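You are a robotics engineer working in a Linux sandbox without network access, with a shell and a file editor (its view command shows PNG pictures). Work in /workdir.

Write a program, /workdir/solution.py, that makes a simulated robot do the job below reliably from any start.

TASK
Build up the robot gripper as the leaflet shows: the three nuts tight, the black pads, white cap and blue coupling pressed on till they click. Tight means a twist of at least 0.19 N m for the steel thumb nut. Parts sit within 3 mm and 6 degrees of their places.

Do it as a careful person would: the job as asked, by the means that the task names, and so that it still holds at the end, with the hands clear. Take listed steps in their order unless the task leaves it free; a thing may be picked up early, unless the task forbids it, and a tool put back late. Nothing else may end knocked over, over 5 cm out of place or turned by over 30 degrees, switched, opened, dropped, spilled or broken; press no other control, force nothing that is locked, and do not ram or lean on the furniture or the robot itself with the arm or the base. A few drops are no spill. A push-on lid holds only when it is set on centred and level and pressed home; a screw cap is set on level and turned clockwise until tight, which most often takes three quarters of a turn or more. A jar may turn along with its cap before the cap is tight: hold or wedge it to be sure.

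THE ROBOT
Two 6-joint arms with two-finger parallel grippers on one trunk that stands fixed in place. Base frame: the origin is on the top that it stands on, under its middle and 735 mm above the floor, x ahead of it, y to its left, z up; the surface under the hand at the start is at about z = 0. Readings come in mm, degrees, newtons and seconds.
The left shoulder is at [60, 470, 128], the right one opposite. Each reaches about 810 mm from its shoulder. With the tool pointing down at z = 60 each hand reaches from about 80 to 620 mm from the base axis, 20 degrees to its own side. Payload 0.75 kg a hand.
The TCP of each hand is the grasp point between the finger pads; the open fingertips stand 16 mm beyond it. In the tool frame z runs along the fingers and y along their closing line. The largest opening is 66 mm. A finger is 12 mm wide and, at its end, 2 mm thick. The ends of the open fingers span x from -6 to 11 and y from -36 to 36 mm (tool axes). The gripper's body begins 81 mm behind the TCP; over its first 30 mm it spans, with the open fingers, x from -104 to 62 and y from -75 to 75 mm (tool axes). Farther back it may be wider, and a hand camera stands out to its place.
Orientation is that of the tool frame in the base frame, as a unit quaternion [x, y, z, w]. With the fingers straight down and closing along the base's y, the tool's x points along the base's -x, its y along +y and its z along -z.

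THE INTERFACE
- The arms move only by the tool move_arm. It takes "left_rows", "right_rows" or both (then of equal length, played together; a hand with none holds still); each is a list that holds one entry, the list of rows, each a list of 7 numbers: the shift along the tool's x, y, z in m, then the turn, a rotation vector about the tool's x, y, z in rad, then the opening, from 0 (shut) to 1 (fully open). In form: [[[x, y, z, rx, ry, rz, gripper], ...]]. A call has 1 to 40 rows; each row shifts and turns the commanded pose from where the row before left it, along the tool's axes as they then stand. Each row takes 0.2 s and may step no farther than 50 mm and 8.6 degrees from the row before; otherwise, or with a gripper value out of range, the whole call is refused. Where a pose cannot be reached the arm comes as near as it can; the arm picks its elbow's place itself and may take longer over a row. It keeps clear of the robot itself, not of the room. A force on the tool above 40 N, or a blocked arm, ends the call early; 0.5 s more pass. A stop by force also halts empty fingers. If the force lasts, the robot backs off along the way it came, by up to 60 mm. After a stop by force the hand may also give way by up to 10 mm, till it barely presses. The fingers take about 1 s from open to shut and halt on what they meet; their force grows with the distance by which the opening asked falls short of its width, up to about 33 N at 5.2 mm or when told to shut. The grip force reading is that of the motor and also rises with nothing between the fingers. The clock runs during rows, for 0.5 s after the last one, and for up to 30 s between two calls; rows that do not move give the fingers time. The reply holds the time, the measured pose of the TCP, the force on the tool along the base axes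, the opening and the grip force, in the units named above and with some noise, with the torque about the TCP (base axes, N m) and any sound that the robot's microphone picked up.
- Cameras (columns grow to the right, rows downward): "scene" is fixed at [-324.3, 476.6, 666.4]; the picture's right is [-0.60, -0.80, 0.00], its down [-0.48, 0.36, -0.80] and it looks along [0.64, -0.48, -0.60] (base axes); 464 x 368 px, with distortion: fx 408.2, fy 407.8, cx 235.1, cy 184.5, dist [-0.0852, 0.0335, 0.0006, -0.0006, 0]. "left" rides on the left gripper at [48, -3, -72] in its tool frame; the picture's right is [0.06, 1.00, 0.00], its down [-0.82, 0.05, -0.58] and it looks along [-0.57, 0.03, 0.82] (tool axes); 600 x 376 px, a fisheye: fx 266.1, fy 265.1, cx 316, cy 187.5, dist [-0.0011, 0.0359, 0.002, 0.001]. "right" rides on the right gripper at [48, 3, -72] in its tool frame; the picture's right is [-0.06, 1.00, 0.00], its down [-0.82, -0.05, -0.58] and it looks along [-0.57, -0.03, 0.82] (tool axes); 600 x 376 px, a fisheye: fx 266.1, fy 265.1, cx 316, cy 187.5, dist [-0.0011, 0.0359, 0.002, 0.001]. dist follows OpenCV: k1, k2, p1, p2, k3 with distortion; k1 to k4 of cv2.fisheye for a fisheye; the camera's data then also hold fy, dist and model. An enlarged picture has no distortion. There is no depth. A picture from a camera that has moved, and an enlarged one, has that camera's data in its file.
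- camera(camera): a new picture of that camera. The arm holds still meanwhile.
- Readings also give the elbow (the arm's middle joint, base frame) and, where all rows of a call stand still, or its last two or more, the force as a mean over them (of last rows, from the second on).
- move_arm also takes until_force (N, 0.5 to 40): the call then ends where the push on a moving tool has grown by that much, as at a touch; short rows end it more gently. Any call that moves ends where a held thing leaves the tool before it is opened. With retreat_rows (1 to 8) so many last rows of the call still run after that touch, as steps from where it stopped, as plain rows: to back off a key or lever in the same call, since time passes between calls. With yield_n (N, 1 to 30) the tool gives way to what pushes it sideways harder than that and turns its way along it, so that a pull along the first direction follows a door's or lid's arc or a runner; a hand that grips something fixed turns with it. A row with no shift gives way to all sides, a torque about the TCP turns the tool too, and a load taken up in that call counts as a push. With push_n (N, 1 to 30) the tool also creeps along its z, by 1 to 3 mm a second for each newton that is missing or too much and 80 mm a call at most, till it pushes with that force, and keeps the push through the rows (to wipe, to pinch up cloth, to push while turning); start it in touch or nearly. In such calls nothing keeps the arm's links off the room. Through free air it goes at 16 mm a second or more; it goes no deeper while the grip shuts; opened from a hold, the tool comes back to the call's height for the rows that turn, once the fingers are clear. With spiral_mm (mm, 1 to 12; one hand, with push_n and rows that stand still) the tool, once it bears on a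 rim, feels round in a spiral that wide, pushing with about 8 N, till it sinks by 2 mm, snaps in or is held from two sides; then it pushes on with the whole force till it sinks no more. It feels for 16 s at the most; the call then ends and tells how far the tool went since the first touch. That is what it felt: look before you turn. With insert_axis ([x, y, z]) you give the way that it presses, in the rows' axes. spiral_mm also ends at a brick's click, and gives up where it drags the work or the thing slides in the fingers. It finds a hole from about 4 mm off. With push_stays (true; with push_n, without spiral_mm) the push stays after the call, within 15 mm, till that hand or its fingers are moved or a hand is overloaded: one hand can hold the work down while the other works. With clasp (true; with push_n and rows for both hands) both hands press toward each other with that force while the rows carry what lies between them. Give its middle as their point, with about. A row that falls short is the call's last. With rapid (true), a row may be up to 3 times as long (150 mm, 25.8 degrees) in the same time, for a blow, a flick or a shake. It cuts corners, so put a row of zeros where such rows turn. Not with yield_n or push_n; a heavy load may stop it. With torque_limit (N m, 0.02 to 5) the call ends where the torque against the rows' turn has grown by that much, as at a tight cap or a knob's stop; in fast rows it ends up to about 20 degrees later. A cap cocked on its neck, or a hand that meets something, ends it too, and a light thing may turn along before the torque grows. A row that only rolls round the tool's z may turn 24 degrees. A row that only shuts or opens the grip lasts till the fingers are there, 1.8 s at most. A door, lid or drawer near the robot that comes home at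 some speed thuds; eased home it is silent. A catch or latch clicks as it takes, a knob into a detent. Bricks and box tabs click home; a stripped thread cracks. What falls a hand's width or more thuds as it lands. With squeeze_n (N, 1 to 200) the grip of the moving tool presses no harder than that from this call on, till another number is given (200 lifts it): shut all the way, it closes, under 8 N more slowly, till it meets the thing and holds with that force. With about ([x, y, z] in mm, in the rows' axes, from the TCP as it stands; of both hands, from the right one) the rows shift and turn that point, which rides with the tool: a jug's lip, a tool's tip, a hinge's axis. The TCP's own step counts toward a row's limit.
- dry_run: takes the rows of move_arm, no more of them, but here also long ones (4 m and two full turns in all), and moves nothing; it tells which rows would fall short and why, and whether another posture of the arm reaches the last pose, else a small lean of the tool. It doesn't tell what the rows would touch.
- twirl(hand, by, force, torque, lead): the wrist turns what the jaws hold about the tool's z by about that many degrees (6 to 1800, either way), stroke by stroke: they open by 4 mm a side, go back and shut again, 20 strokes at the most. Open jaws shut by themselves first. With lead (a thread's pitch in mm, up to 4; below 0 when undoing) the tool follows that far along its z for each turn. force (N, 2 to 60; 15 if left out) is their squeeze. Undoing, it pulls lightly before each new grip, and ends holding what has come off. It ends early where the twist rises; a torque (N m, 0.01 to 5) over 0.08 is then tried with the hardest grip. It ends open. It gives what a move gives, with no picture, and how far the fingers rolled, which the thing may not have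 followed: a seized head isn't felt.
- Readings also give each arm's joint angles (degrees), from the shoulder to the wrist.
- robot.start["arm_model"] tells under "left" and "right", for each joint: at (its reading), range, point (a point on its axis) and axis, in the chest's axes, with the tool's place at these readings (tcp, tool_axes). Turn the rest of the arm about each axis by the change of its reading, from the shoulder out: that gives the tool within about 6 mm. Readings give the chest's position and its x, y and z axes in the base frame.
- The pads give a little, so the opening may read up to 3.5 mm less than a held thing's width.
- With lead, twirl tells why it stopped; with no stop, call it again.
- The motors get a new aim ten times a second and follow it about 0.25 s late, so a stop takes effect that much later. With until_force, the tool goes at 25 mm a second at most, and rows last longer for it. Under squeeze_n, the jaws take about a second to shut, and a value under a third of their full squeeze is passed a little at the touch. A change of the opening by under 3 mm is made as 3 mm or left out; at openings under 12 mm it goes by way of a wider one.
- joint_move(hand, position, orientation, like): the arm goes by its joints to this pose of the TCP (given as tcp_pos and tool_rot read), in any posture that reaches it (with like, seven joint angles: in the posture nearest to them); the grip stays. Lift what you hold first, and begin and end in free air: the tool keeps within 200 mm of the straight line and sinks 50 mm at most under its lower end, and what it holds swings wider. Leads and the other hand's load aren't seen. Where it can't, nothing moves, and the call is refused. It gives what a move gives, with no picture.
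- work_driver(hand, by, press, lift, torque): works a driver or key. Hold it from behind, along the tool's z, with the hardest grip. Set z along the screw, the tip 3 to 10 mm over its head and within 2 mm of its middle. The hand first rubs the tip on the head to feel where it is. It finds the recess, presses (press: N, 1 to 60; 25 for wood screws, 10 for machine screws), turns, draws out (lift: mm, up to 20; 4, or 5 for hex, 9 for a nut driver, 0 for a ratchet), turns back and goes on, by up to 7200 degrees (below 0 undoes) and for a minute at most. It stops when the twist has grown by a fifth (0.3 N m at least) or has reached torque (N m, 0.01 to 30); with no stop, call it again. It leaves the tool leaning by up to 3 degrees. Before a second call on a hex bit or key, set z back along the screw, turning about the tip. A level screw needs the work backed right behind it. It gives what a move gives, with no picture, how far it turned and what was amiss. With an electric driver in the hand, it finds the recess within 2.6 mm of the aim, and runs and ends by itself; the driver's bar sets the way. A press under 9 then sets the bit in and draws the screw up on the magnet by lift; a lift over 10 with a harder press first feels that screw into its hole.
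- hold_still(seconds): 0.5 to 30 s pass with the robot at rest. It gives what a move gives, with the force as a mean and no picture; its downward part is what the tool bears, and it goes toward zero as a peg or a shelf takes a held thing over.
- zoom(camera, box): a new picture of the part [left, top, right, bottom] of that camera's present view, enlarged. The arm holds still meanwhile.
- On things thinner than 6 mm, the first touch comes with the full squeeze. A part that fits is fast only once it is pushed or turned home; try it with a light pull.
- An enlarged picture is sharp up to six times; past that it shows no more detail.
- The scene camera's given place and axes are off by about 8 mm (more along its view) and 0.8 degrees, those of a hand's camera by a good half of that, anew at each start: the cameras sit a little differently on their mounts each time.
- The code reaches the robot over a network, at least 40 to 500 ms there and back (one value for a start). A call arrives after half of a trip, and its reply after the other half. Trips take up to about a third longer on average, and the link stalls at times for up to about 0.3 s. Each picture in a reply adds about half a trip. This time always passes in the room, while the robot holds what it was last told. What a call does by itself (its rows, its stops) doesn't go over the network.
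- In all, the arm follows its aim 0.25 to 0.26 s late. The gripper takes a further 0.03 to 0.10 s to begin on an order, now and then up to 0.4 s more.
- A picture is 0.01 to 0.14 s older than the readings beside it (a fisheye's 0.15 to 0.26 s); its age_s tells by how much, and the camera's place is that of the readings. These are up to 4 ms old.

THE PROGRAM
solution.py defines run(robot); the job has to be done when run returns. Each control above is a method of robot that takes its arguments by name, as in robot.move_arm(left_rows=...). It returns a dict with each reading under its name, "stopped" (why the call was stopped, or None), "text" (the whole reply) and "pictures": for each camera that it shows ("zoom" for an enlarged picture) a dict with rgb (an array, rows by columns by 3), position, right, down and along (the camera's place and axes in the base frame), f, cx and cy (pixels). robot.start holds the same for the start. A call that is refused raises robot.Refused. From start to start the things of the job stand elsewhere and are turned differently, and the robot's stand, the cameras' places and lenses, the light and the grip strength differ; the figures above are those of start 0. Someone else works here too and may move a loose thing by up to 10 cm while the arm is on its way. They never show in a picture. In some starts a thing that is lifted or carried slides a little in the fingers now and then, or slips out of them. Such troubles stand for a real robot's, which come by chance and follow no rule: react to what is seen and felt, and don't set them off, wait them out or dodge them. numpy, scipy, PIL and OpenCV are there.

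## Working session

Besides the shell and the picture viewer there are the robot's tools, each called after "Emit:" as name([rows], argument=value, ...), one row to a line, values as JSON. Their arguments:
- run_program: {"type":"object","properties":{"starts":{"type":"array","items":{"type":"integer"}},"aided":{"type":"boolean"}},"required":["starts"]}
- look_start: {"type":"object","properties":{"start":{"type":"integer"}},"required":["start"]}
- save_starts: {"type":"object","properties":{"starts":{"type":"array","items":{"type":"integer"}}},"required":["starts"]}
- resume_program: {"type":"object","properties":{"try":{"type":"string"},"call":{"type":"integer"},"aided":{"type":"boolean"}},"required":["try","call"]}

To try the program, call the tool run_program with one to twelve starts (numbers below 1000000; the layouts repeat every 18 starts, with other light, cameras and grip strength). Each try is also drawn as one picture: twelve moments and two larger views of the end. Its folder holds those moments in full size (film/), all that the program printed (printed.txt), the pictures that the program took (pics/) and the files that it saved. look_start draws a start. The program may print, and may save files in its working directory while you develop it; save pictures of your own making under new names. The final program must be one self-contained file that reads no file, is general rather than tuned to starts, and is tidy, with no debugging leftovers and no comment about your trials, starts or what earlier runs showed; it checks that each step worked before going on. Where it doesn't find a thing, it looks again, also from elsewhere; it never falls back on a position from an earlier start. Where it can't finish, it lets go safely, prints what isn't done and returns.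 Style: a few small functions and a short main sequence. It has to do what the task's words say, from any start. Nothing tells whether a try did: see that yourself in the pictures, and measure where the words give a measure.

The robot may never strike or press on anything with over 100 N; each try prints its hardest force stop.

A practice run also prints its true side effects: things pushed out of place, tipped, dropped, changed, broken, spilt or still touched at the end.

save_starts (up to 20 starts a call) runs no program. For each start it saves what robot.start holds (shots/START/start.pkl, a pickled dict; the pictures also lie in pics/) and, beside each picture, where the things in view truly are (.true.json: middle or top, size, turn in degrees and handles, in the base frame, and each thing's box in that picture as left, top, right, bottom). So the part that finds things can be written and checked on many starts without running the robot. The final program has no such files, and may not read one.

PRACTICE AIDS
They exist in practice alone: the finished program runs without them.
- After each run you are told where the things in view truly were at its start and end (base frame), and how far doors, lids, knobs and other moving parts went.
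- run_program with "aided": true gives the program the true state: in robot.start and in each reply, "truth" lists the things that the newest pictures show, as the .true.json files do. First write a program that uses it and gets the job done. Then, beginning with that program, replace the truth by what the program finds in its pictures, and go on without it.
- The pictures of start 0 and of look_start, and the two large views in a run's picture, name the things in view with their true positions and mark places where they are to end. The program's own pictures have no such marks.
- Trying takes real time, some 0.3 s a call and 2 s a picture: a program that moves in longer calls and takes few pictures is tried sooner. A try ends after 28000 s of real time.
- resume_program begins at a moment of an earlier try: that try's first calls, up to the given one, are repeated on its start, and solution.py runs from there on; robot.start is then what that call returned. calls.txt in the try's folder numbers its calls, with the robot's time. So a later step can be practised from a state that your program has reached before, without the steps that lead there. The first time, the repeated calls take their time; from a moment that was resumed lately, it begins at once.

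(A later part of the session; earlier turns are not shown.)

```bash
cd /workdir && cat src/e_parts.py src/g_scene.py src/j_plan.py
```

```text
# ---------------------------------------------------------------- the kit

WOOD, GREY, GOLD, RED, BLUE, CORK, OTHER, HIDDEN = range(8)
TOP = 58.0  # the height of the body's top, in which its frame lies


def body_shape():
    shape = Shape(2.0).drum(79.5, -TOP, -12)
    for slot in map(rz, (0, 120, 240)):
        turned = yaw_of(slot)
        shape.ring(79.7, 0, first=turned + 10, last=turned + 110)
        shape.path([(78.6, 12.73), (27, 12.73), (27, -12.73), (78.6, -12.73)], 0, slot)
        shape.hull(apply(slot, [(x, y, z) for z in (-12, 0) for x, y in [(22, 12.8), (0, 25.5)] + [
            (79.5 * np.cos(a), 79.5 * np.sin(a)) for a in np.radians(np.linspace(9.3, 110.7, 9))]]))
        shape.ring(4, -2.58, *apply(slot, [43, 0, 0])[:2])
        for side in (-32, 32):
            shape.ring(4.36, 0.89, *apply(slot @ rz(side), [68, 0, 0])[:2])
    shape.drum(26.8, -12, 0).ring(2.95, 44.6).rod(3.99, 0, 43.6)
    return shape.ring(2.98, 11.5, -61.9).rod(3.92, 0, 10.5, -61.9)


def star_shape():
    shape = Shape().drum(11, 0, 8).ring(5.35, 8).ring(5.35, 0)
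    for angle in (0, 120, 240):
        for z in (0, 8):
            shape.path([(9.8, 4.9), (40.5, 4.9), (40.5, -4.9), (9.8, -4.9)], z, rz(angle))
            shape.ring(11, z, first=angle + 27, last=angle + 93)
        shape.block((0, 40.5), (-4.9, 4.9), (0, 8), rz(angle))
    return shape


def spring_shape():
    shape = Shape(0.7).rod(7.4, 0, 25.4).ring(6, 25.4)
    for z in np.linspace(0.6, 25.4, 7):
        shape.ring(7.4, z)
    return shape


def cork_shape():
    shape = Shape(2.0).box((-45.8, 45.8), (-69.8, 69.8), (0, 15))
    for y in (-48, 0, 48):
        shape.ring(5.5, 15, -26, y).ring(4, 15, 26, y)
    return shape


Grasp = collections.namedtuple("Grasp", "tool width cost")  # tool: the TCP's pose in the part's frame
PINCH = shift(TIP_X, 0, TIP_Z - 4)  # the point between the fingertips, in the tool's frame
ACROSS, ALONG, ENDS = np.eye(4), rz(90), rx(90)  # the fingers close along a part's y, x or z
LEANS = [0, 8, 16, 24, 31, 38, 45, 52, 60, 75, 90, 105, 120, 128, 135, 142, 150, 165, 180]


class Kind:
    """A sort of part. Its frame lies in the middle of its underside as it is built in."""

    def __init__(self, name, colour, shape, holds, rests, period=360, flips=False, shade=(0.4, 9.0), fill=0.7,
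                 squeeze=200):
        """holds: (point, closing line, width, cost); rests: the ways it can lie; period: of its turning symmetry;
        shade: its brightness over the table's; fill: the least share of it that shows its colour."""
        self.name, self.colour, self.shape, self.shade, self.fill = name, colour, shape, shade, fill
        self.period, self.squeeze = period, squeeze
        self.points = np.vstack(shape.corners)
        self.middle = shift(z=self.points[:, 2].max() / 2)
        self.size = np.linalg.norm(self.points - self.middle[:3, 3], axis=1).max()
        self.rests = [self.laid(rest) for rest in rests]
        self.turns = np.array([rz(angle) for angle in range(0, 360, period)])
        self.flip = self.middle @ rx(180) @ inv(self.middle)
        self.alike = np.vstack([self.turns, self.flip @ self.turns][:1 + flips])
        self.grasps = [Grasp(shift(*point) @ line @ ry(180 + lean) @ rz(half) @ shift(z=-back) @ inv(PINCH), width,
                             cost + 9 * back)
                       for point, line, width, cost in holds for lean in LEANS + [-a for a in LEANS[1:-1]]
                       for half in ((0,) if period < 120 and line is ACROSS else (0, 180)) for back in (0, 1.5, 3)]

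    def laid(self, rest):
        """Its pose when it lies on the table that way, with its middle over the origin."""
        pose = rest @ inv(self.middle)
        return shift(z=-apply(pose, self.points)[:, 2].min()) @ pose


BODY = body_shape()
UP, LYING, OVER = np.eye(4), ry(90), rx(180)
JAW = Kind("base jaw", GREY,
           Shape().box((-23.9, 23.9), (-11.9, 11.9), (0, 20)).ring(6.1, 20, -10).ring(6.1, 0, -10)
           .rod(2.85, 20, 47.3, 13).ring(2.4, 48, 13),
           [((0, 0, 17), ACROSS, 24, 0), ((0, 0, 10), ACROSS, 24, 3), ((-14, 0, 12), ACROSS, 24, 20),
            ((14, 0, 12), ACROSS, 24, 20), ((0, 0, 10), ALONG, 48, 25)],
           [UP, rx(90), rx(-90), ry(90), ry(-90)], shade=(0.75, 9), fill=0.3)
DOWEL = Kind("brass dowel", GOLD,
             Shape(0.7).rod(5, 1, 20).ring(4, 21).ring(5, 20).ring(5, 1).ring(4, 0).drum(4, 0, 21),
             [((0, 0, 16.5), ACROSS, 10, 0), ((0, 0, 10.5), ACROSS, 10, 3), ((0, 0, 10.5), ENDS, 21, 30)],
             [UP, LYING], 15, True, fill=0.45)
FINGER = Kind("red finger", RED,
              Shape().box((-30.9, 30.9), (-10.9, 10.9), (0, 12)).ring(4.5, 12, 19).ring(6.2, 12, -4).ring(4.5, 0, 19)
              .ring(6.2, 0, -4).ring(8, 15, -21).ring(5.1, 15, -21).drum(8, 12, 15, -21),
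              [((0, 0, 6), ACROSS, 22, 0), ((-16, 0, 6), ACROSS, 22, 20), ((16, 0, 6), ACROSS, 22, 20),
               ((0, 0, 6), ALONG, 62, 45)],
              [UP, rx(90), rx(-90), OVER @ ry(-2.9)], fill=0.55)
NUT = Kind("thumb nut", GREY,
           Shape().rod(12.8, 5, 14).ring(12, 15).ring(4.15, 15).ring(11.8, 4).drum(11.8, 4, 15)
           .ring(9.45, 4).ring(9.45, 0).ring(3.4, 0).drum(9.45, 0, 4),
           [((-2.7, 0, 7), ACROSS, 26, 0), ((0, 0, 7.5), ENDS, 15, 30)], [UP, LYING, OVER], 15,
           shade=(0.75, 9), fill=0.3)
SPRING = Kind("spring", GREY, spring_shape(), [((0, 0, 20), ACROSS, 15, 0), ((0, 0, 13), ACROSS, 15, 5)],
              [UP, LYING], 15, True, shade=(0.7, 9), fill=0.15, squeeze=18)
STAR = Kind("yellow star", GOLD, star_shape(), [((22, 0, 5), ACROSS, 10, 0), ((32, 0, 5), ACROSS, 10, 20)],
            [UP], 120, True)
COUPLING = Kind("blue coupling", BLUE,
                Shape(0.7).rod(8, 0.5, 20.5).ring(8, 0.5).ring(5.25, 0).ring(8, 20.5).ring(6.5, 22).drum(6.5, 0, 22)
                .rod(5.5, 22, 25).ring(5.5, 25).ring(2.1, 25),
                [((0, 0, 15), ACROSS, 16, 0), ((0, 0, 10), ACROSS, 16, 10), ((0, 0, 20), ACROSS, 16, 40),
                 ((0, 0, 2), ACROSS, 16, 40), ((0, 0, 12.5), ENDS, 25, 30)],
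                [LYING, UP, OVER], 15, fill=0.3)
CAP = Kind("white cap", GREY,
           Shape(0.7).rod(8.5, 0, 12).ring(8.5, 0).ring(4.2, 0).ring(8.5, 12).ring(7, 13.5).drum(7, 0, 13.5),
           [((0, 0, 7), ACROSS, 17, 0), ((0, 0, 7), ENDS, 13.5, 30)], [UP, LYING, OVER], 15, shade=(1.1, 9))
PAD = Kind("black pad", GREY,
           Shape(0.7).rod(4, 1, 10).ring(3, 0).ring(4, 1).ring(7.55, 10).rod(8.15, 11, 37).ring(7, 39).drum(7, 10, 39),
           [((0, 0, 28), ACROSS, 16.5, 0), ((0, 0, 21), ACROSS, 16.5, 10), ((0, 0, 36), ACROSS, 16.5, 40),
            ((0, 0, 12), ACROSS, 16.5, 40), ((0, 0, 19.5), ENDS, 39, 30)],
           [LYING, OVER], 15, shade=(0, 0.75))
KINDS = (JAW, DOWEL, FINGER, NUT, SPRING, STAR, COUPLING, CAP, PAD)
PRESSED = (COUPLING, CAP, PAD)

# The leaflet's steps. pose: in the body's frame; entry: how far above that the part meets its pin or hole;
# rest: how far above it the part is let go, or stops until it is screwed or pressed.
Seat = collections.namedtuple("Seat", "name kind slot pose entry rest")
SEATS = [Seat(kind.name + ("" if slot is None else f" {slot + 1}"), kind, slot, rz(120 * (slot or 0)) @ pose, entry, rest)
         for kind, slots, pose, entry, rest in (
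             (JAW, range(3), shift(53.5, 0, -12), 12, 0), (DOWEL, range(3), shift(43, 0, -2.6), 10.6, 0),
             (FINGER, range(3), shift(47, 0, 8), 28, 0), (NUT, range(3), shift(66, 0, 20), 16, 6.5),
             (SPRING, [None], shift(), 44.6, 8), (STAR, [None], rz(60) @ shift(z=26), 18.6, 0),
             (COUPLING, [None], shift(-61.9), 11.5, 4), (CAP, [None], shift(z=35.2), 9.4, 2),
             (PAD, range(3), shift(26, 0, 13.4), 9.6, 2)) for slot in slots]


# ---------------------------------------------------------------- what stands on the table

class Thing:
    def __init__(self, shape, pose, kind=None, loose=False):
        self.shape, self.pose, self.kind, self.loose, self.score = shape, pose, kind, loose, 0.0


class Scene:
    """The things that are known, and the ways of an arm among them."""

    def __init__(self, arms):
        stand = Shape().drum(50, 0, 62).block((-22, 22), (-22, 22), (0, 700), ry(-12))
        foot = Shape().drum(78, 0, 190).drum(112, 0, 22)
        self.fixtures = [Thing(stand, np.eye(4))] + [Thing(foot, shift(*shoulder(side)[:2])) for side in SIGN]
        self.arms, self.busy, self.body, self.things, self.built = arms, None, None, [], {}
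        self.random = np.random.default_rng(0)
        self.filled = None  # the seat in which a part has been left that is not yet known to be home
        self.setbacks = []  # the tool poses at which something has gone wrong with the present sort of part

    def gaps(self, points, but=(), most=40.0):
        """Per point: how far it is from the nearest thing, if that is no farther than most."""
        gaps = np.full(len(points), most)
        for thing in self.fixtures + self.things:
            near = np.linalg.norm(points - thing.pose[:3, 3], axis=1) < thing.shape.radius + most
            if thing not in but and near.any():
                gaps[near] = np.minimum(gaps[near], thing.shape.gaps(apply(inv(thing.pose), points[near])))
        return gaps

    def room_for(self, tool, width, but=(), floor=1.0):
        """The least that is left to spare between the gripper and any thing, or floor times that to the table."""
        points, needs = skin(round(width))
        points = apply(tool, points)
        over = floor * (points[:, 2] - needs).min()
        return over if over < 0 else min(over, (self.gaps(points, but) - needs).min())

    def way_up(self, tool, width):
        """The way up from a pose, along the open fingers' faces, that leaves them the most room."""
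        def room(angle):
            up = apply(turn(angle * tool[:3, 1]), upward(tool))
            rooms = [min(self.room_for(shift(*far * up) @ tool, width), far / 4) for far in (12, 24, 38, 54, 70)]
            return sum(rooms) + 3 * min(rooms) - 0.25 * abs(angle)

        return apply(turn(max((0, 18, -18, 36, -36), key=room) * tool[:3, 1]), upward(tool))

    def go(self, arm, goal):
        """Take an arm to a posture, with the other one parked out of its way."""
        for other in self.arms:
            if other is not arm and effort(other.joints, PARKED) > 30:
                self.travel(other, PARKED)
        self.busy = arm
        self.travel(arm, goal)

    def travel(self, arm, goal):
        """Take an arm to a posture: up, over whatever lies between, and down."""
        def room(q):
            tool = forward(arm.side, q)
            load = apply(tool, arm.load)
            return min(self.gaps(load).min(), load[:, 2].min(),
                       *(self.room_for(tool, width) for width in {arm.width, arm.opening or arm.width}))

        best = None
        for height in (0, 80, 110, 140, 170, 210, 260, 320):
            rises = [max(height - forward(arm.side, q)[2, 3], 0) for q in (arm.joints, goal)]
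            via = [raised(arm.side, q, rise) for q, rise in zip((arm.joints, goal), rises)]
            across = via[:1] + sweep(arm.side, via, 12)
            gone = 12 * np.arange(len(across))
            needs = np.minimum(0.4 * np.minimum(rises[0] + gone, rises[1] + gone[::-1]) - 1, 22)
            worst = min(room(q) - need for q, need in zip(across, needs))
            if best is None or worst > best[0] + 1:
                best = worst, via
            if worst >= 0:
                break
        path = sweep(arm.side, [arm.joints, *best[1], goal]) or [goal]
        before = path[-2] if len(path) > 1 else arm.joints
        arm.follow([(arm.joints * 2 + path[0]) / 3, *path[:-1], (before + goal * 2) / 3, goal, goal])
        if arm.adrift:
            arm.align()
        arm.learn(0.7)


PARKED = np.array([5.0, -25, 110, 0, 95, 0])
DOWN = ry(180)  # the tool pointing straight down
SIGHT = 14.0  # the camera sees best along a line this far off the tool's axis


def viewing_pose(arm, point, far, yaw, lean):
    """The tool pose that shows a point from that far, along a line that leans from the vertical."""
    tool = rz(yaw) @ ry(lean + SIGHT) @ DOWN
    sight = apply(tool @ ry(-SIGHT), [0, 0, far])
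    return shift(*(point - sight - apply(tool, arm.mount[:3, 3]))) @ tool


def effort(a, b):
    return np.abs((a - b) * [2, 1, 1, 0.5, 0.5, 0.25]).sum()


def vantage(scene, arm, point, far, leans=(0, -15, 15, -30, 30), yaws=range(0, 360, 20)):
    """The cost and the posture of the handiest view of a point, or None."""
    options = []
    for yaw, lean in itertools.product(yaws, leans):
        q = inverse(arm.side, viewing_pose(arm, point, far, yaw, lean))
        if arm.spare(q) > 0:
            options.append((effort(q, arm.joints) + 8 * abs(lean) + abs(q[3]), q))
    options.sort(key=lambda option: option[0])
    return next((o for o in options if scene.room_for(forward(arm.side, o[1]), FULL) > 18), None)


# ---------------------------------------------------------------- choosing arms and grasps

Stand = collections.namedtuple("Stand", "cost part opening")  # the part's pose, and how wide the fingers open there
Plan = collections.namedtuple("Plan", "cost arm grasp take put")
Job = collections.namedtuple("Job", "cost arm thing seat goals")  # with no seat, the goals are poses on the table
HOVER = 10.0  # how far over its entry a held part is first looked at
DETOUR = 70.0  # the cost of putting a part down and taking it again


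def middle_of(thing):
    return (thing.pose @ thing.kind.middle if thing.kind else thing.pose)[:3, 3]


def seat_pose(scene, seat):
    """Where a part belongs, going by the part that it sits on as that was seen."""
    hosts = {DOWEL: JAW, FINGER: JAW, NUT: JAW, PAD: FINGER}
    host = next((s for s in SEATS if s.kind is hosts.get(seat.kind) and s.slot == seat.slot), None)
    return scene.body.pose @ (scene.built[host.name] @ inv(host.pose) @ seat.pose if host else seat.pose)


def strain(arm, tools, lift):
    """Per tool pose: what its tilt and the arm's posture cost, there and that much higher."""
    tilt = np.degrees(np.arccos(np.clip(-tools[:, 2, 2], -1, 1)))
    roll = np.degrees(np.arcsin(np.minimum(np.abs(tools[:, 2, 1]), 1)))
    cost = np.where((tilt < 64) & (roll < 32), 0.5 * tilt + np.maximum(tilt - 35, 0) + 1.5 * roll, np.inf)
    able = np.isfinite(cost)
    for q in (inverse(arm.side, shift(z=height) @ tools[able]) for height in (0, lift)):
        spare = arm.spare(q)
        awkward = 0.06 * np.abs(q[:, 3]) + 0.01 * np.abs(q[:, 5]) + np.maximum(10 - spare, 0) + np.maximum(48 - q[:, 2], 0)
        cost[able] += np.where(spare > 0, awkward, np.inf)
    return cost


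def best_stand(scene, arm, grasp, parts, lift, budget, but):
    """The cheapest of these poses of a part at which an arm can open that grasp, or None."""
    tools = parts @ grasp.tool
    costs, best = strain(arm, tools, lift), None
    for tool in scene.setbacks:
        costs += 40 * (np.linalg.norm((tools - tool)[:, :3] * [50, 50, 50, 1], axis=(1, 2)) < 35)
    for k in np.argsort(costs):
        if costs[k] >= budget:
            break
        room, opening = -np.inf, None
        for gap in (6, 4, 2.5, 1.8):
            width = min(grasp.width + 2 * gap, FULL)
            found = min(scene.room_for(tools[k], width, but, floor=20), (width - grasp.width) / 2 - 1)
            if found > room:
                room, opening = found, width
            if room > gap - 3 or room < -6:
                break
        cost = costs[k] + 12 * max(3.5 - room, 0) + 60 * max(0.8 - room, 0)
        if room > -0.5 and cost < budget:
            budget, best = cost, Stand(cost, parts[k], opening)
    return best


def plan(scene, thing, seat, goals, arms, starts=None, budget=420.0):
    """The cheapest way to take a part (where it is, or at one of the starts) to one of the goals in one grasp, or None."""
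    kind, best, lift = thing.kind, None, seat.entry - seat.rest + HOVER if seat else 25
    starts, but = (thing.pose @ kind.alike, ()) if starts is None else (starts, [thing])
    grasps = [g for g in kind.grasps if not (seat and kind is NUT) or g.tool[2, 2] < -0.999]
    bounds = [(g.cost + strain(arm, starts @ g.tool, 25).min(), arm, g) for arm in arms for g in grasps]
    bounds = [(cost, strain(arm, goals @ g.tool, lift).min(), arm, g) for cost, arm, g in bounds if cost < budget]
    for first, second, arm, grasp in sorted(bounds, key=lambda b: b[0] + b[1]):
        if first + second >= budget - 1:
            break
        take = best_stand(scene, arm, grasp, starts, 25, budget - grasp.cost - second, but)
        put = take and best_stand(scene, arm, grasp, goals, lift, budget - grasp.cost - take.cost, [thing])
        if put:
            budget = grasp.cost + take.cost + put.cost
            best = Plan(budget, arm, grasp, take, put)
    return best


def goals_at(scene, seat):
    return seat_pose(scene, seat) @ shift(z=seat.rest) @ seat.kind.turns


def free_spots(scene, arm, but=()):
    """A few spots of the table, well within an arm's reach, with the most room round them."""
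    spots = np.array(list(itertools.product(range(90, 450, 20), range(-360, 361, 20), [8])), float)
    spots = spots[np.abs(np.linalg.norm((spots - shoulder(arm.side))[:, :2], axis=1) - 380) < 160]
    room, chosen = scene.gaps(spots, but, 90) - 0.03 * np.abs(spots[:, 1]), []
    while len(chosen) < 7 and (room.max() > 35 or not chosen):
        chosen.append(spots[room.argmax()])
        room[np.linalg.norm(spots - chosen[-1], axis=1) < 75] = -np.inf
    return [shift(x, y) for x, y, _ in chosen]


def detours(scene, thing, seat, budget):
    """Jobs that put a part down where it is easiest to take to its seat, or at least somehow else."""
    kind = thing.kind
    for arm, rest in itertools.product(scene.arms, kind.rests):
        if np.linalg.norm((middle_of(thing) - shoulder(arm.side))[:2]) > 720:
            continue
        poses = np.array([spot @ rz(yaw) @ rest for spot in free_spots(scene, arm, [thing]) for yaw in range(0, 360, 20)])
        second = plan(scene, thing, seat, goals_at(scene, seat), scene.arms, poses, budget - DETOUR)
        options = second and [(second.take.part @ kind.alike, second.cost + DETOUR), (poses, second.cost + 2 * DETOUR)]
        for goals, extra in [*(options or ()), (scene.random.permutation(poses)[:9], 6 * DETOUR)]:
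            first = plan(scene, thing, None, goals, [arm], budget=budget - extra)
            if first:
                budget = first.cost + extra
                yield Job(budget, arm, thing, None, goals)


def choose(scene, seats):
    """The cheapest next job toward filling one of these seats, or None; parts near the body come first."""
    things = sorted((t for t in scene.things if t.kind is seats[0].kind), key=lambda t: distance(t.pose, scene.body.pose))
    best = Job(700.0, None, None, None, None)
    for thing, seat in itertools.product(things[:len(seats)], seats):
        way = plan(scene, thing, seat, goals_at(scene, seat), scene.arms, budget=min(best.cost, 420))
        if way:
            best = Job(way.cost, way.arm, thing, seat, goals_at(scene, seat))
    for thing in things[:len(seats)]:
        if best.cost > DETOUR + 25:
            best = min([best, *detours(scene, thing, best.seat or seats[0], best.cost)], key=lambda job: job.cost)
    return best if best.arm else None
```

```bash
cd /workdir && cat src/d_kin.py src/f_arm.py src/l_fasten.py; cat log.py devlib.py t34.py t41.py t46.py t50.py
```

```text
# ---------------------------------------------------------------- the arms' kinematics

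UPPER, UPPER_RISE, FOREARM, HAND = 305.85, 78.77, 300.0, 199.75
LOWEST = np.array([-120, -80, 21, -130, 18, -165])
HIGHEST = np.array([120, 64, 150, 130, 122, 165])
PLAY = np.array([0.15, 0.6, 0.22, 0.15, 0.18, 0.1])  # half of each joint's dead band
SIGN = {"left": -1, "right": 1}
MOUNT = {"left": nudge([47.5, -3.0, -70.7, -28.06, -26.45, 83.65]),
         "right": nudge([47.5, 2.9, -71.7, -26.87, -28.52, 90.24])}


def shoulder(side):
    return np.array([60.0, -470.0 * SIGN[side], 128.0])


def forward(side, q):
    """The pose of the TCP at six joint angles."""
    s = SIGN[side]
    elbow = shift(*shoulder(side)) @ rz(s * q[0]) @ ry(q[1] - UPPER_RISE) @ shift(UPPER)
    wrist = elbow @ ry(q[2] - 90 + UPPER_RISE) @ shift(FOREARM)
    return wrist @ rx(s * q[3]) @ ry(q[4]) @ rx(s * q[5]) @ shift(HAND) @ ry(90)


def inverse(side, pose):
    """The joint angles, elbow up, that bring the TCP to a pose (or nearest, with a straight arm); takes arrays too."""
    s, (x, y, z, place) = SIGN[side], np.moveaxis(pose[..., :3, :], (-1, -2), (0, 1))
    wrist = ((place - HAND * z).T - shoulder(side)).T
    far = np.clip(np.linalg.norm(wrist, axis=0), 20, UPPER + FOREARM - 1e-6)
    rise, heading = np.arctan2(wrist[2], np.hypot(wrist[0], wrist[1])), np.arctan2(wrist[1], wrist[0])
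    above = np.arccos((UPPER ** 2 + far ** 2 - FOREARM ** 2) / (2 * UPPER * far))
    below = np.arccos((FOREARM ** 2 + far ** 2 - UPPER ** 2) / (2 * FOREARM * far))

    def from_forearm(v):
        out, across = np.cos(heading) * v[0] + np.sin(heading) * v[1], np.cos(heading) * v[1] - np.sin(heading) * v[0]
        cos, sin = np.cos(below - rise), np.sin(below - rise)
        return cos * out - sin * v[2], across, sin * out + cos * v[2]

    x, y, z = map(from_forearm, (x, y, z))
    angles = [s * heading, -rise - above, above + below, s * np.arctan2(z[1], -z[2]), np.arccos(np.clip(z[0], -1, 1)),
              s * np.arctan2(y[0], -x[0])]
    return np.degrees(np.stack(angles, -1)) + [0, UPPER_RISE, 90 - UPPER_RISE, 0, 0, 0]


def raised(side, q, height):
    """The posture with the tool that much higher, drawn in toward the shoulder if it has to be."""
    pose = shift(z=height) @ forward(side, q)
    wrist = pose[:3, 3] - HAND * pose[:3, 2] - shoulder(side)
    out = min(1.0, np.sqrt(max(592 ** 2 - wrist[2] ** 2, 0)) / np.hypot(*wrist[:2]))
    return np.clip(inverse(side, shift(*(wrist[:2] * (out - 1))) @ pose), LOWEST, HIGHEST) if height else q


def sweep(side, postures, pace=30.0):
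    """Postures in between the given ones, no more than pace mm or 7 degrees apart."""
    path = []
    for a, b in zip(postures, postures[1:]):
        marks = [forward(side, q) for q in np.linspace(a, b, 9)]
        steps = np.array([six_of(inv(m) @ n) for m, n in zip(marks, marks[1:])]) * 8
        count = np.maximum(np.linalg.norm(steps[:, :3], axis=1) / pace, np.linalg.norm(steps[:, 3:], axis=1) / 7)
        path += list(np.linspace(a, b, int(np.ceil(count.max())) + 1)[1:])
    return path


# ---------------------------------------------------------------- the gripper

TIP_X, TIP_Z, FULL = 3.2, 16.8, 66.0  # the middle of the fingertips' end; the widest opening


def finger_section(back, width, flares=(0.265, 0.265)):
    """The corners of one finger's cross-section, that far behind its tip."""
    xs = (-5.4 - flares[0] * back, 5.4 + flares[1] * back)
    return [(TIP_X + x, width / 2 + y, TIP_Z - back) for x in xs for y in (0.085 * back, 2 + 0.3 * back)]


@functools.lru_cache(maxsize=None)
def fingers(width):
    """Both fingers, a little oversized, as what they hide."""
    shape = Shape()
    corners = np.array(finger_section(0, width) + finger_section(66, width))
    for side in (-1, 1):
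        shape.hull([(c + d) * [1, side, 1] for c in corners for d in itertools.product((-0.5, 0.5), repeat=3)])
    return shape


def fingertips(width):
    """The edges of the fingertips that the hand's camera sees."""
    shape = Shape()
    for side in (-1, 1):
        far, near, rim, root = np.array([(-2.14, width / 2, 16.85), (8.47, width / 2, 16.85),
                                         (8.47, width / 2 + 1.75, 16.85), (-7.93, width / 2 + 1.85, -5.15)]) * [1, side, 1]
        shape.line(root, far).line(far, near).line(near, rim)
    return shape


@functools.lru_cache(maxsize=None)
def skin(width):
    """Points on the gripper's skin, and the room that each of them needs."""
    points = []
    for back in (0, 3, 6, 10, 14, 19, 24, 30, 37, 45, 54, 64, 75):
        a, b, c, d = np.array(finger_section(back, width, (0.36, 0.2)))
        count = 4 if back < 10 else 5
        points += [p * [1, side, 1] for p in (*np.linspace(a, c, count), *np.linspace(b, d, count)) for side in (-1, 1)]
    for xs, ys, zs in (((-22, 22), np.linspace(-75, 75, 11), (-72, -111)), ((36, 50, 62), (-12, 0, 12), (-62, -78, -95)),
                       (np.linspace(-104, -30, 6), (-24, 0, 24), (-83, -125)), ((-35, 35), (-35, 35), (-140, -170, -200))):
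        points += list(itertools.product(xs, ys, zs))
    points = np.array(points, float)
    return points, 0.6 + 0.03 * (TIP_Z - points[:, 2]) + 0.05 * np.maximum(-40 - points[:, 2], 0)


# ---------------------------------------------------------------- an arm

class Mishap(Exception):
    """Something has not gone as planned."""


def upward(tool):
    """The steepest way up that the open fingers can take."""
    return unit([0, 0, 1] - tool[2, 1] * tool[:3, 1])


class Arm:
    """One arm. Its poses are true ones: the readings with the errors that the calibration has found."""

    def __init__(self, robot, side):
        self.robot, self.side, self.lens = robot, side, robot.start["pictures"].get(side)
        self.errors = np.zeros(12)  # of the six joints, then of the camera's mount
        self.slack = PLAY.copy()  # the side of its dead band on which each joint's command stands
        self.lead = -self.slack  # how far else the commands have to lead the joints
        self.opening, self.home = FULL, False  # home: whether the last part has clicked or has got tight
        self.adrift = True  # whether the robot's command may differ from the one kept here
        self.kind = self.held = None  # the part between the fingers, and its pose in the tool's frame
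        self.note(robot.start)
        self.anchor()

    def note(self, reply):
        """Take in a reply; the TCP's place is read more finely than the joints."""
        self.reply, self.width = reply, reply[self.side + "_grip_width"]
        self.home = "snap" in reply["text"] or "click" in reply["text"] or self.home and "pop" not in reply["text"]
        self.adrift = "out of reach" in reply["text"] or self.adrift
        q = np.delete(reply[self.side + "_joint angles"], 2)
        here = forward(self.side, q)[:3, 3]
        rates = np.array([forward(self.side, q + step)[:3, 3] - here for step in np.eye(6) * 0.01]).T / 0.01
        self.read = q + np.linalg.pinv(rates) @ (reply[self.side + "_tcp_pos"] - here)

    @property
    def joints(self):
        return self.read + self.errors[:6]

    @property
    def pose(self):
        return forward(self.side, self.joints)

    @property
    def mount(self):
        return MOUNT[self.side] @ nudge(self.errors[6:])

    @property
    def aim(self):
        return forward(self.side, self.aimed)

    @property
    def load(self):
        """Points of what the fingers hold, in the tool's frame."""
        return apply(self.held, self.kind.points) if self.kind else PINCH[None, :3, 3]

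    def spare(self, q):
        """How far a posture keeps off the joints' ends; takes arrays too."""
        return np.minimum(q - self.errors[:6] - LOWEST, HIGHEST - q + self.errors[:6]).min(-1)

    def anchor(self):
        """Take the command to stand where the arm does, as it does after a stop."""
        self.aimed = self.edge = self.joints
        self.command, self.adrift = forward(self.side, self.read), True

    def align(self):
        """In free air: set the robot's command to the one kept here."""
        turned = Rotation.from_matrix(self.command[:3, :3]).as_quat()
        with contextlib.suppress(self.robot.Refused):
            self.note(self.robot.joint_move(hand=self.side, position=self.command[:3, 3].tolist(),
                                            orientation=turned.tolist(), like=self.reply[self.side + "_joint angles"]))
            self.adrift = False

    def follow(self, path, **options):
        """Pass through joint postures, leading each joint over its dead band; tells whether the torque limit ended that."""
        rows = []
        for q in path:
            onward = (q - self.edge) * np.sign(self.slack)
            turns = onward < -0.03 - PLAY / 4
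            self.slack, self.edge = np.where(turns, -self.slack, self.slack), np.where(turns | (onward > 0), q, self.edge)
            before, self.aimed = self.command, q
            self.command = forward(self.side, np.clip(q - self.errors[:6] + self.lead + self.slack, LOWEST - 3.5, HIGHEST + 3.5))
            step = six_of(inv(before) @ self.command)
            pieces = int(max(np.linalg.norm(step[:3]) / 49, np.linalg.norm(step[3:]) / 8.4)) + 1
            for k in range(pieces):
                row = six_of(inv(nudge(step * k / pieces)) @ nudge(step * (k + 1) / pieces))
                rows.append([*(row[:3] / 1000).tolist(), *np.radians(row[3:]).tolist(), self.opening / FULL])
        for first in range(0, len(rows), 40):
            try:
                self.note(self.robot.move_arm(**{self.side + "_rows": [rows[first:first + 40]]}, **options))
            except self.robot.Refused as refusal:
                self.reply = dict(self.reply, stopped=str(refusal))
            if self.reply["stopped"]:
                self.anchor()
                if "torque grew" in self.reply["stopped"]:
                    return True
                raise Mishap(self.reply["stopped"])
        return False

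    def learn(self, share=1.0):
        """In free air: lead the command from now on by that share of what the arm has fallen short."""
        self.lead = np.clip(self.lead + share * (self.aimed - self.joints), -3, 3)

    def line(self, goal, pace=12.0):
        """Go straight to a pose from the one last aimed at, pace mm a row."""
        start = self.aim
        way = six_of(inv(start) @ goal)
        count = int(max(np.linalg.norm(way[:3]) / pace, np.linalg.norm(way[3:]) / 5)) + 1
        shares = np.r_[np.arange(1, count), count - 0.3, count] / count
        self.follow([inverse(self.side, start @ nudge(way * share)) for share in shares])

    def rise(self, far, up):
        self.line(shift(*far * up) @ self.aim, 8)

    def push(self, done, give):
        """Aim lower and lower till done() holds, or till the tool trails by that much or pushes hard; tells which."""
        while not done():
            if (self.pose - self.aim)[2, 3] > give or self.reply[self.side + "_force"][2] > 30:
                return False
            self.line(shift(z=-3) @ self.aim, 3)
            say('    push', (self.pose - self.aim)[:3, 3], self.pose[2, 3].round(1), self.reply[self.side + '_force'], self.home)  # DEV
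        return True

    def ease(self):
        """Take back a push."""
        self.line(shift(z=max((self.pose - self.aim)[2, 3] - 1, 0)) @ self.aim, 4)

    def roll(self, angle, dwell=0, **options):
        """Turn the last joint alone, to that angle, and stay there for some rows."""
        path = np.linspace(self.aimed, np.r_[self.aimed[:5], angle], int(abs(angle - self.aimed[5]) / 8) + 2)
        return self.follow([*path[1:], *[path[-1]] * dwell], **options)

    def reach(self, goal, within=0.6, point=PINCH, tries=6, up=None):
        """Come down on a pose, and again till a point that rides with the tool stands that near its place.

        The tool rights itself a little on the way down, so that every joint ends up on the same side of its dead band."""
        out = unit((goal[:3, 3] - shoulder(self.side)) * [1, 1, 0])
        lean = np.cross(-goal[:3, 2], 1.7 * np.cross([0, 0, 1], out) - 1.4 * out)
        pivot, up = shift(*(goal @ point)[:3, 3]), upward(goal) if up is None else up
        path = [inverse(self.side, shift(*far * up) @ pivot @ turn(share * lean) @ inv(pivot) @ goal)
                for far, share in ((14, 0.3), (26, 1), (26, 1), (18, 0.65), (10, 0.3), (4.5, 0.1), (1.2, 0), (0, 0))]
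        lead, off = self.lead, np.zeros(3)
        for attempt in range(tries):
            self.follow((sweep(self.side, [self.aimed, path[1]], 15) if attempt == 0 else path[:2]) + path[2:])
            before, off = off, (self.pose @ point - goal @ point)[:3, 3]
            say('      reach', off, round(np.linalg.norm(six_of(inv(goal) @ self.pose)[3:]), 2))  # DEV
            if np.hypot(*off[:2]) < within * (1 + 0.1 * attempt) and abs(off[2]) < 1.2 + within:
                break
            if np.linalg.norm(before) > 5 and off @ before > 0.7 * before @ before:
                self.lead = lead
                self.follow([self.joints])
                raise Mishap("something holds the hand back")
            self.learn(1.0 if np.linalg.norm(off * [1, 1, 0.5]) > 1.8 else 0.6)

    def grip(self, opening, **options):
        self.opening = float(np.clip(opening, 0, FULL))
        self.follow([self.aimed], **options)

    def look(self, point, radius):
        """An enlarged view of the ball of that radius round a point."""
        x, y, z = apply(inv(self.pose @ self.mount), point)
        middle = [self.lens["cx"], self.lens["cy"]] + self.lens["f"] * np.arctan2(np.hypot(x, y), z) * unit([x, y])
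        half = int(np.clip(self.lens["f"] * np.arctan2(radius, np.linalg.norm([x, y, z])), 50, 150))
        u, v = np.clip(middle, half, np.array(self.lens["rgb"].shape[1::-1]) - half).astype(int).tolist()
        picture = self.robot.zoom(camera=self.side, box=[u - half, v - half, u + half, v + half])["pictures"]["zoom"]
        return View(picture, self)


# ---------------------------------------------------------------- screwing down and pressing home

STROKE = 156.0  # how far the wrist rolls to either side
TIGHT = 0.25  # the twist (N m) that has to show in the reading, which holds some 0.04 of the wrist's own friction
ROUND_NUT = 46.0  # how wide the fingers open round a nut


def regrip_nut(scene, arm, seat, angle, squeeze):
    """Let go of a nut on its stud, look at it and take it again with the wrist at that angle; gives its height."""
    arm.grip(ROUND_NUT)
    arm.roll(SIGN[arm.side] * angle)
    _, score, height = inspect(scene, arm, seat, [3])
    if score < 0.45:
        raise Mishap("the nut does not show on its stud")
    place = seat_pose(scene, seat)
    tool = shift(*place[:2, 3], place[2, 3] + 6.5 + 0.6 * max(height, 0) + TIP_Z) @ rz(yaw_of(arm.aim @ DOWN)) @ DOWN
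    off = (arm.pose - tool)[:3, 3]
    say('    regrip', off)  # DEV
    if np.hypot(*off[:2]) > 1.3 or abs(off[2]) > 2:
        arm.reach(tool, 0.8, np.eye(4), 4)
    arm.grip(0, squeeze_n=squeeze)
    return height


def twist_tight(arm):
    """Turn the held nut on, bit by bit, till it takes the twist or the fingers slip; gives the greatest steady twist."""
    twists, most = [0.0, 0.0], 0.0
    while len(twists) < 20 and most < TIGHT + 0.04:
        arm.roll(arm.aimed[5] + 1.5 * SIGN[arm.side], dwell=3)
        twists.append(arm.reply[arm.side + "_moment"][2])
        most = max(most, np.mean(twists[-3:]))
    say('    twist', np.array(twists), round(arm.aimed[5] - arm.joints[5], 1), arm.width)  # DEV
    arm.roll(arm.joints[5] - 0.5 * SIGN[arm.side])
    return most


def screw_down(scene, arm, seat):
    """Screw down the nut that stands on its stud, between the fingers or under them."""
    for _ in range(18):
        arm.line(shift(z=-1) @ arm.aim)
        seated = arm.roll(SIGN[arm.side] * STROKE, torque_limit=0.12)
        arm.line(shift(z=1) @ arm.aim)
        height = regrip_nut(scene, arm, seat, 40 * seated - STROKE, 200 if seated else 20)
        if seated and height < 2.5 and twist_tight(arm) >= TIGHT:
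            arm.home = True
            return
    raise Mishap("the nut does not get tight")


def screw_again(scene, arm, seat):
    """Come back to a nut that stands on its stud, and screw it down."""
    q = inverse(arm.side, shift(*seat_pose(scene, seat)[:3, 3]) @ shift(z=60) @ DOWN)
    arm.opening = ROUND_NUT
    scene.go(arm, np.r_[q[:5], SIGN[arm.side] * STROKE])
    screw_down(scene, arm, seat)
    let_go(scene, arm, ROUND_NUT)


def click_in(arm):
    """Push down till the part has clicked, or as hard as may be."""
    arm.push(lambda: arm.home, 28)
    arm.ease()


def press_on_top(scene, arm, seat):
    """Press a part that stands in its seat with the shut fingertips."""
    tip, top = shift(TIP_X, 0, TIP_Z), seat.kind.middle @ seat.kind.middle
    spot = (seat_pose(scene, seat) @ top)[:3, 3]
    tools = np.array([shift(*spot) @ rz(yaw) @ DOWN @ inv(tip) for yaw in range(0, 360, 15)])
    tool = tools[(strain(arm, tools, 25) - [3 * min(scene.room_for(tool, 0), 8) for tool in tools]).argmin()]
    scene.go(arm, inverse(arm.side, shift(z=45) @ tool))
    arm.grip(0)
    sight_body(scene, arm.look(spot, 70))
    arm.reach(shift(*(seat_pose(scene, seat) @ top)[:3, 3] - spot + [0, 0, seat.entry + 3]) @ tool, 0.7, tip)
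    click_in(arm)
    arm.rise(30, upward(arm.aim))
    arm.grip(40)


# ---- development only
import pickle as _pk, time as _time
np.set_printoptions(precision=2, suppress=True, linewidth=220)
_LOG=open('log.txt','w',buffering=1); _SHOTS=[]; _N=[0]; _TRUTH=[None]
def say(*a): print(f'[{_N[0]}]',*a,file=_LOG)
class Spy:
    def __init__(s,r): s._r=r; s.count=0; s.start=r.start; s.Refused=r.Refused
    def __getattr__(s,n):
        f=getattr(s._r,n)
        def g(**k):
            _N[0]+=1; s.count+=1
            if s.count>LIMIT: raise SystemExit('call limit')
            r=f(**k)
            if r.get('truth'): _TRUTH[0]=r['truth']
            if r.get('stopped'): say('STOP',n,r['stopped'],r.get('t'))
            for l in r.get('text','').splitlines():
                if not l.startswith(('t:','left_','right_','chest','stopped','stops so far')) and 'joints allow' not in l and n not in('zoom','camera'): say('TEXT',l)
            return r
        return g
_init=View.__init__
def _spy_init(self,picture,arm):
    _init(self,picture,arm); self.n=_N[0]
    _SHOTS.append(dict({k:v for k,v in picture.items() if k!='rgb'},n=_N[0],side=arm.side,width=arm.width,errors=arm.errors.copy(),wood=getattr(arm,'wood',None)))
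    _pk.dump(_SHOTS,open('shots.pkl','wb'))
View.__init__=_spy_init
def describe(p): return p and f"{p.arm.side} cost {p.cost:.0f} g{p.grasp.cost:.0f} w{p.grasp.width} take {p.take.cost:.0f} tilt {angle_between((p.take.part@p.grasp.tool)[:3,2],[0,0,-1]):.0f} open {p.take.opening-p.grasp.width:.0f} put {p.put.cost:.0f} tilt {angle_between((p.put.part@p.grasp.tool)[:3,2],[0,0,-1]):.0f} open {p.put.opening-p.grasp.width:.0f}"
def checkpoint(scene,tag,**more):
    st=dict(call=_N[0],busy=scene.busy and scene.busy.side,built=scene.built,body=scene.body.pose,more=more,
      arms={a.side:dict(errors=a.errors,slack=a.slack,lead=a.lead,edge=a.edge,command=a.command,opening=a.opening,aimed=a.aimed,wood=a.wood,home=a.home,adrift=a.adrift,held=a.held,kind=a.kind and KINDS.index(a.kind),lens=dict({k:a.lens[k] for k in('f','cx','cy')},shape=a.lens['rgb'].shape)) for a in scene.arms},
      things=[(t.kind and KINDS.index(t.kind),None if t.kind else t.shape.corners,len(t.shape.points),t.pose,t.loose,t.score) for t in scene.things if t is not scene.body])
    _pk.dump(st,open(f'ck_{tag}.pkl','wb')); say('CHECKPOINT',tag,'t',scene.arms[0].reply['t'],scene.arms[1].reply['t'],'cpu',round(_time.process_time()),"mem",_mem(),_time.strftime("%H:%M:%S"))
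def restore(scene,st):
    _N[0]=st['call']; scene.body=Thing(body_shape(),st['body']); scene.things=[scene.body]
    for a in scene.arms:
        d=dict(st['arms'][a.side]); d['lens']=dict(d['lens'],rgb=np.zeros(d['lens']['shape'],np.uint8)); a.__dict__.update(d); a.kind=None if d['kind'] is None else KINDS[d['kind']]
        if a.side==st['busy']: scene.busy=a
    for kind,corners,n,pose,loose,score in st['things']:
        k=None if kind is None else KINDS[kind]; sh=k.shape if k else cork_shape() if n else Shape()
        if not k and not n: [sh.hull(c) for c in corners]
        scene.things.append(Thing(sh,pose,k,loose)); scene.things[-1].score=score
    scene.built=st['built']; assemble(scene)
    return st['more']
UNTIL=99; LIMIT=2500
def resumed(scene):
    if not STATE: return False
    more=restore(scene,STATE)
    if more: go_on(scene,more)
    return True
def go_on(scene,more):
    arm=scene.busy; stand=Stand(*more['stand']); seat=next((s for s in SEATS if s.name==more['seat']),None)
    if not seat: return lay_down(scene,arm,stand)
    global insert
    old=insert
    if height_over(scene,arm,seat)<seat.entry and distance(arm.pose@arm.held,seat_pose(scene,seat))<30: insert=lambda *a:0
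    try: build_in(scene,arm,seat,stand)
    finally: insert=old
import pickle, sys, time, json, glob, os, re
for _f in sorted(glob.glob('/workdir/src/*.py')): exec(compile(open(_f).read(),_f,'exec'))
np.set_printoptions(precision=2, suppress=True, linewidth=200)
from mont import mont
_old=open('/workdir/devlib_old.py').read()
exec(_old[_old.index('def campose'):_old.index('def fingers')]); exec(_old[_old.index('def calib_shape'):_old.index('def cal_of')])
say=print
class FakeArm:
    mount=Arm.mount
    def __init__(s,side,errors=None,width=66): s.side=side; s.errors=np.zeros(12) if errors is None else errors; s.width=width
def rundir(run):
    return glob.glob(f'/workdir/runs/{run}')[0]
def views_of(run,shared=False,only=None):
    d=rundir(run); S=pickle.load(open(d+'/shots.pkl','rb')); files={int(os.path.basename(f).split('_')[0]):f for f in glob.glob(d+'/pics/*zoom.png')}
    order=sorted(files); arms={s:FakeArm(s) for s in SIGN}; out=[]
    if len(order)>len(S): order=order[len(order)-len(S):]
    for s,k in zip(S,order):
        if only is not None and s['n'] not in only: continue
        s['rgb']=cv2.imread(files[k])[:,:,::-1].copy()
        a=arms[s['side']] if shared else FakeArm(s['side'],s['errors']); a.wood=s.get('wood'); a.width=s['width']
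        v=View(s,a); v.n=s['n']; out.append(v)
    return (out,arms) if shared else out
def truth(start):
    d={}
    for c in('scene','left','right'):
        t=json.load(open(f'/workdir/shots/{start%18}/pics/000_{c}.true.json')); t=t['things'] if 'things' in t else t
        for x in t: d[(x['name'],tuple(x['centre']))]=x
    return list(d.values())
from devlib import *
exec(open('log.py').read().split('def restore')[1].join(['def restore','']).split('UNTIL=99')[0])
_N=[0]
def load(run,tag):
    st=pickle.load(open(rundir(run)+f'/ck_{tag}.pkl','rb'))
    arms=[Arm.__new__(Arm) for s in SIGN]
    for a,s in zip(arms,SIGN): a.side=s; a.width=66
    scene=Scene(arms); more=restore(scene,st)
    for a in arms: a.read=a.aimed-a.errors[:6]
    return scene
if __name__=='__main__':
    scene=load('028_start16',8)
    def show(): print([(t.kind and t.kind.name,middle_of(t).round(),round(t.score,2),t.pose[2,2].round(1)) for t in scene.things if t.loose and np.hypot(*(middle_of(t)[:2]-[200,-110]))<90])
    show()
    scene.things=[t for t in scene.things if t.kind is not FINGER]
    say=lambda *a:0
    import builtins
    for v in views_of('028_start16',only={333,369,373,375,377}):
        take_in(scene,v); print(v.n); show()
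    seats=[s for s in SEATS if s.kind is FINGER and s.name not in scene.built]
    print(choose(scene,seats))
from t34 import *
def trial(run,tag,kind,rest,spot,yaw=30):
    scene=load(run,tag); scene.things=[t for t in scene.things if t.kind is not kind]
    th=Thing(kind.shape,shift(*spot)@rz(yaw)@rest,kind,True); scene.things.append(th); out=[]
    t=time.time()
    for step in range(5):
        job=choose(scene,open_seats(scene,kind))
        if not job: out.append('NONE'); break
        way=plan(scene,th,job.seat,job.goals,[job.arm])
        if not way: out.append('NOPLAN'); break
        out.append(f"{job.cost:.0f}:{'seat' if job.seat else str(way.put.part[2,:3].round(1))} w{way.grasp.width}")
        if job.seat: break
        th.pose=way.put.part
    print(kind.name,rest[2,:3].round(1),spot,yaw,out,round(time.time()-t))
if __name__=='__main__':
  for kind,tag in ((CAP,15),(JAW,1),(FINGER,7),(SPRING,12),(COUPLING,14),(NUT,10),(DOWEL,4),(PAD,17)):
    for rest in kind.rests[1:]:
        for spot,yaw in (((381,239),30),((130,-130),100)):
            trial('028_start5',tag,kind,rest,spot,yaw)
from t34 import *
vs=views_of('031_start39',only={888,988})
p=vs[0].on_plane([960*600/360-1200,175*600/360],15); print(p, vs[0].rgb.shape)
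best=max((fit(vs,PAD.shape,shift(*p[:2],z)@rz(y)@PAD.rests[0],[4,4,4,3,3,3]) for y in range(0,360,20) for z in (0,8,16)),key=lambda t:t[1]); print(best[1],(best[0]@PAD.middle)[:3,3],best[0][:3,2])
ims=[]
for v in vs:
    im=np.ascontiguousarray(np.uint8(255*(v.rgb[:,:,::-1]/255.)**0.5))
    for q in Outline(v,PAD.shape,best[0]).pixels: cv2.circle(im,tuple(np.int32(q+0.5).tolist()),0,(0,0,255),-1)
    for r,z,c in ((112,0,(0,255,0)),(78,0,(255,0,0))):
        for q in v.project(np.array([(60+r*np.cos(a),-470+r*np.sin(a),z) for a in np.arange(0,6.3,.03)])): cv2.circle(im,tuple(np.int32(q+0.5).tolist()),1,c,-1)
    ims.append(im)
mont(ims,'v/a.png',2,1.4)
scene=load('031_start39',18); th=Thing(PAD.shape,best[0],PAD,True); scene.things.append(th)
j=choose(scene,open_seats(scene,PAD)); print(j and (j.cost,j.seat))
arm=scene.arms[1]
for g in PAD.grasps:
    tools=th.pose@PAD.alike@g.tool; c=strain(arm,tools,25); k=c.argmin()
    if c[k]<200: print(g.width,g.cost,round(c[k]),tools[k][:3,2].round(2),inverse('right',tools[k]).round(),round(scene.room_for(tools[k],g.width+8,[th],20),1))
from t34 import *
rows=[]
for run in sorted(glob.glob('runs/03[01]_*')):
    run=os.path.basename(run)
    L=open(rundir(run)+'/log.txt').read().splitlines(); kind=None
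    for l in L:
        if '==' in l: kind=NUT if 'nut' in l else CAP if 'cap' in l else None
        if kind and ' seen ' in l: p=np.array(l.split('[')[2].split(']')[0].split(),float)
        if kind and 'closer' in l and (kind is CAP or run[-2:] in('38','20','34','23','46','51')):
            n=int(l[1:l.index(']')]); out=[]
            for v in views_of(run,only={n}):
                base=shift(*p[:2],p[2] if p[2]>20 else kind.middle[2,3])@inv(kind.middle)
                for R in (np.eye(4),kind.flip):
                    r=fit([v],kind.shape,base@R,[2,2,1.2,.4,.4,3],level_frame(kind,base)); out+=[round(r[1],2),round(evidence(v,kind.shape,r[0]))]
            rows.append(f"{run[-2:]}@{n} {kind.name[-3:]} {out}")
print('; '.join(rows))
v=views_of('030_start28',only={932})[0]
for R in (np.eye(4),CAP.flip):
    r=fit([v],CAP.shape,shift(381,239)@R,[2,2,1.2,.4,.4,3]); print(round(r[1],2),round(evidence(v,CAP.shape,r[0])))
```

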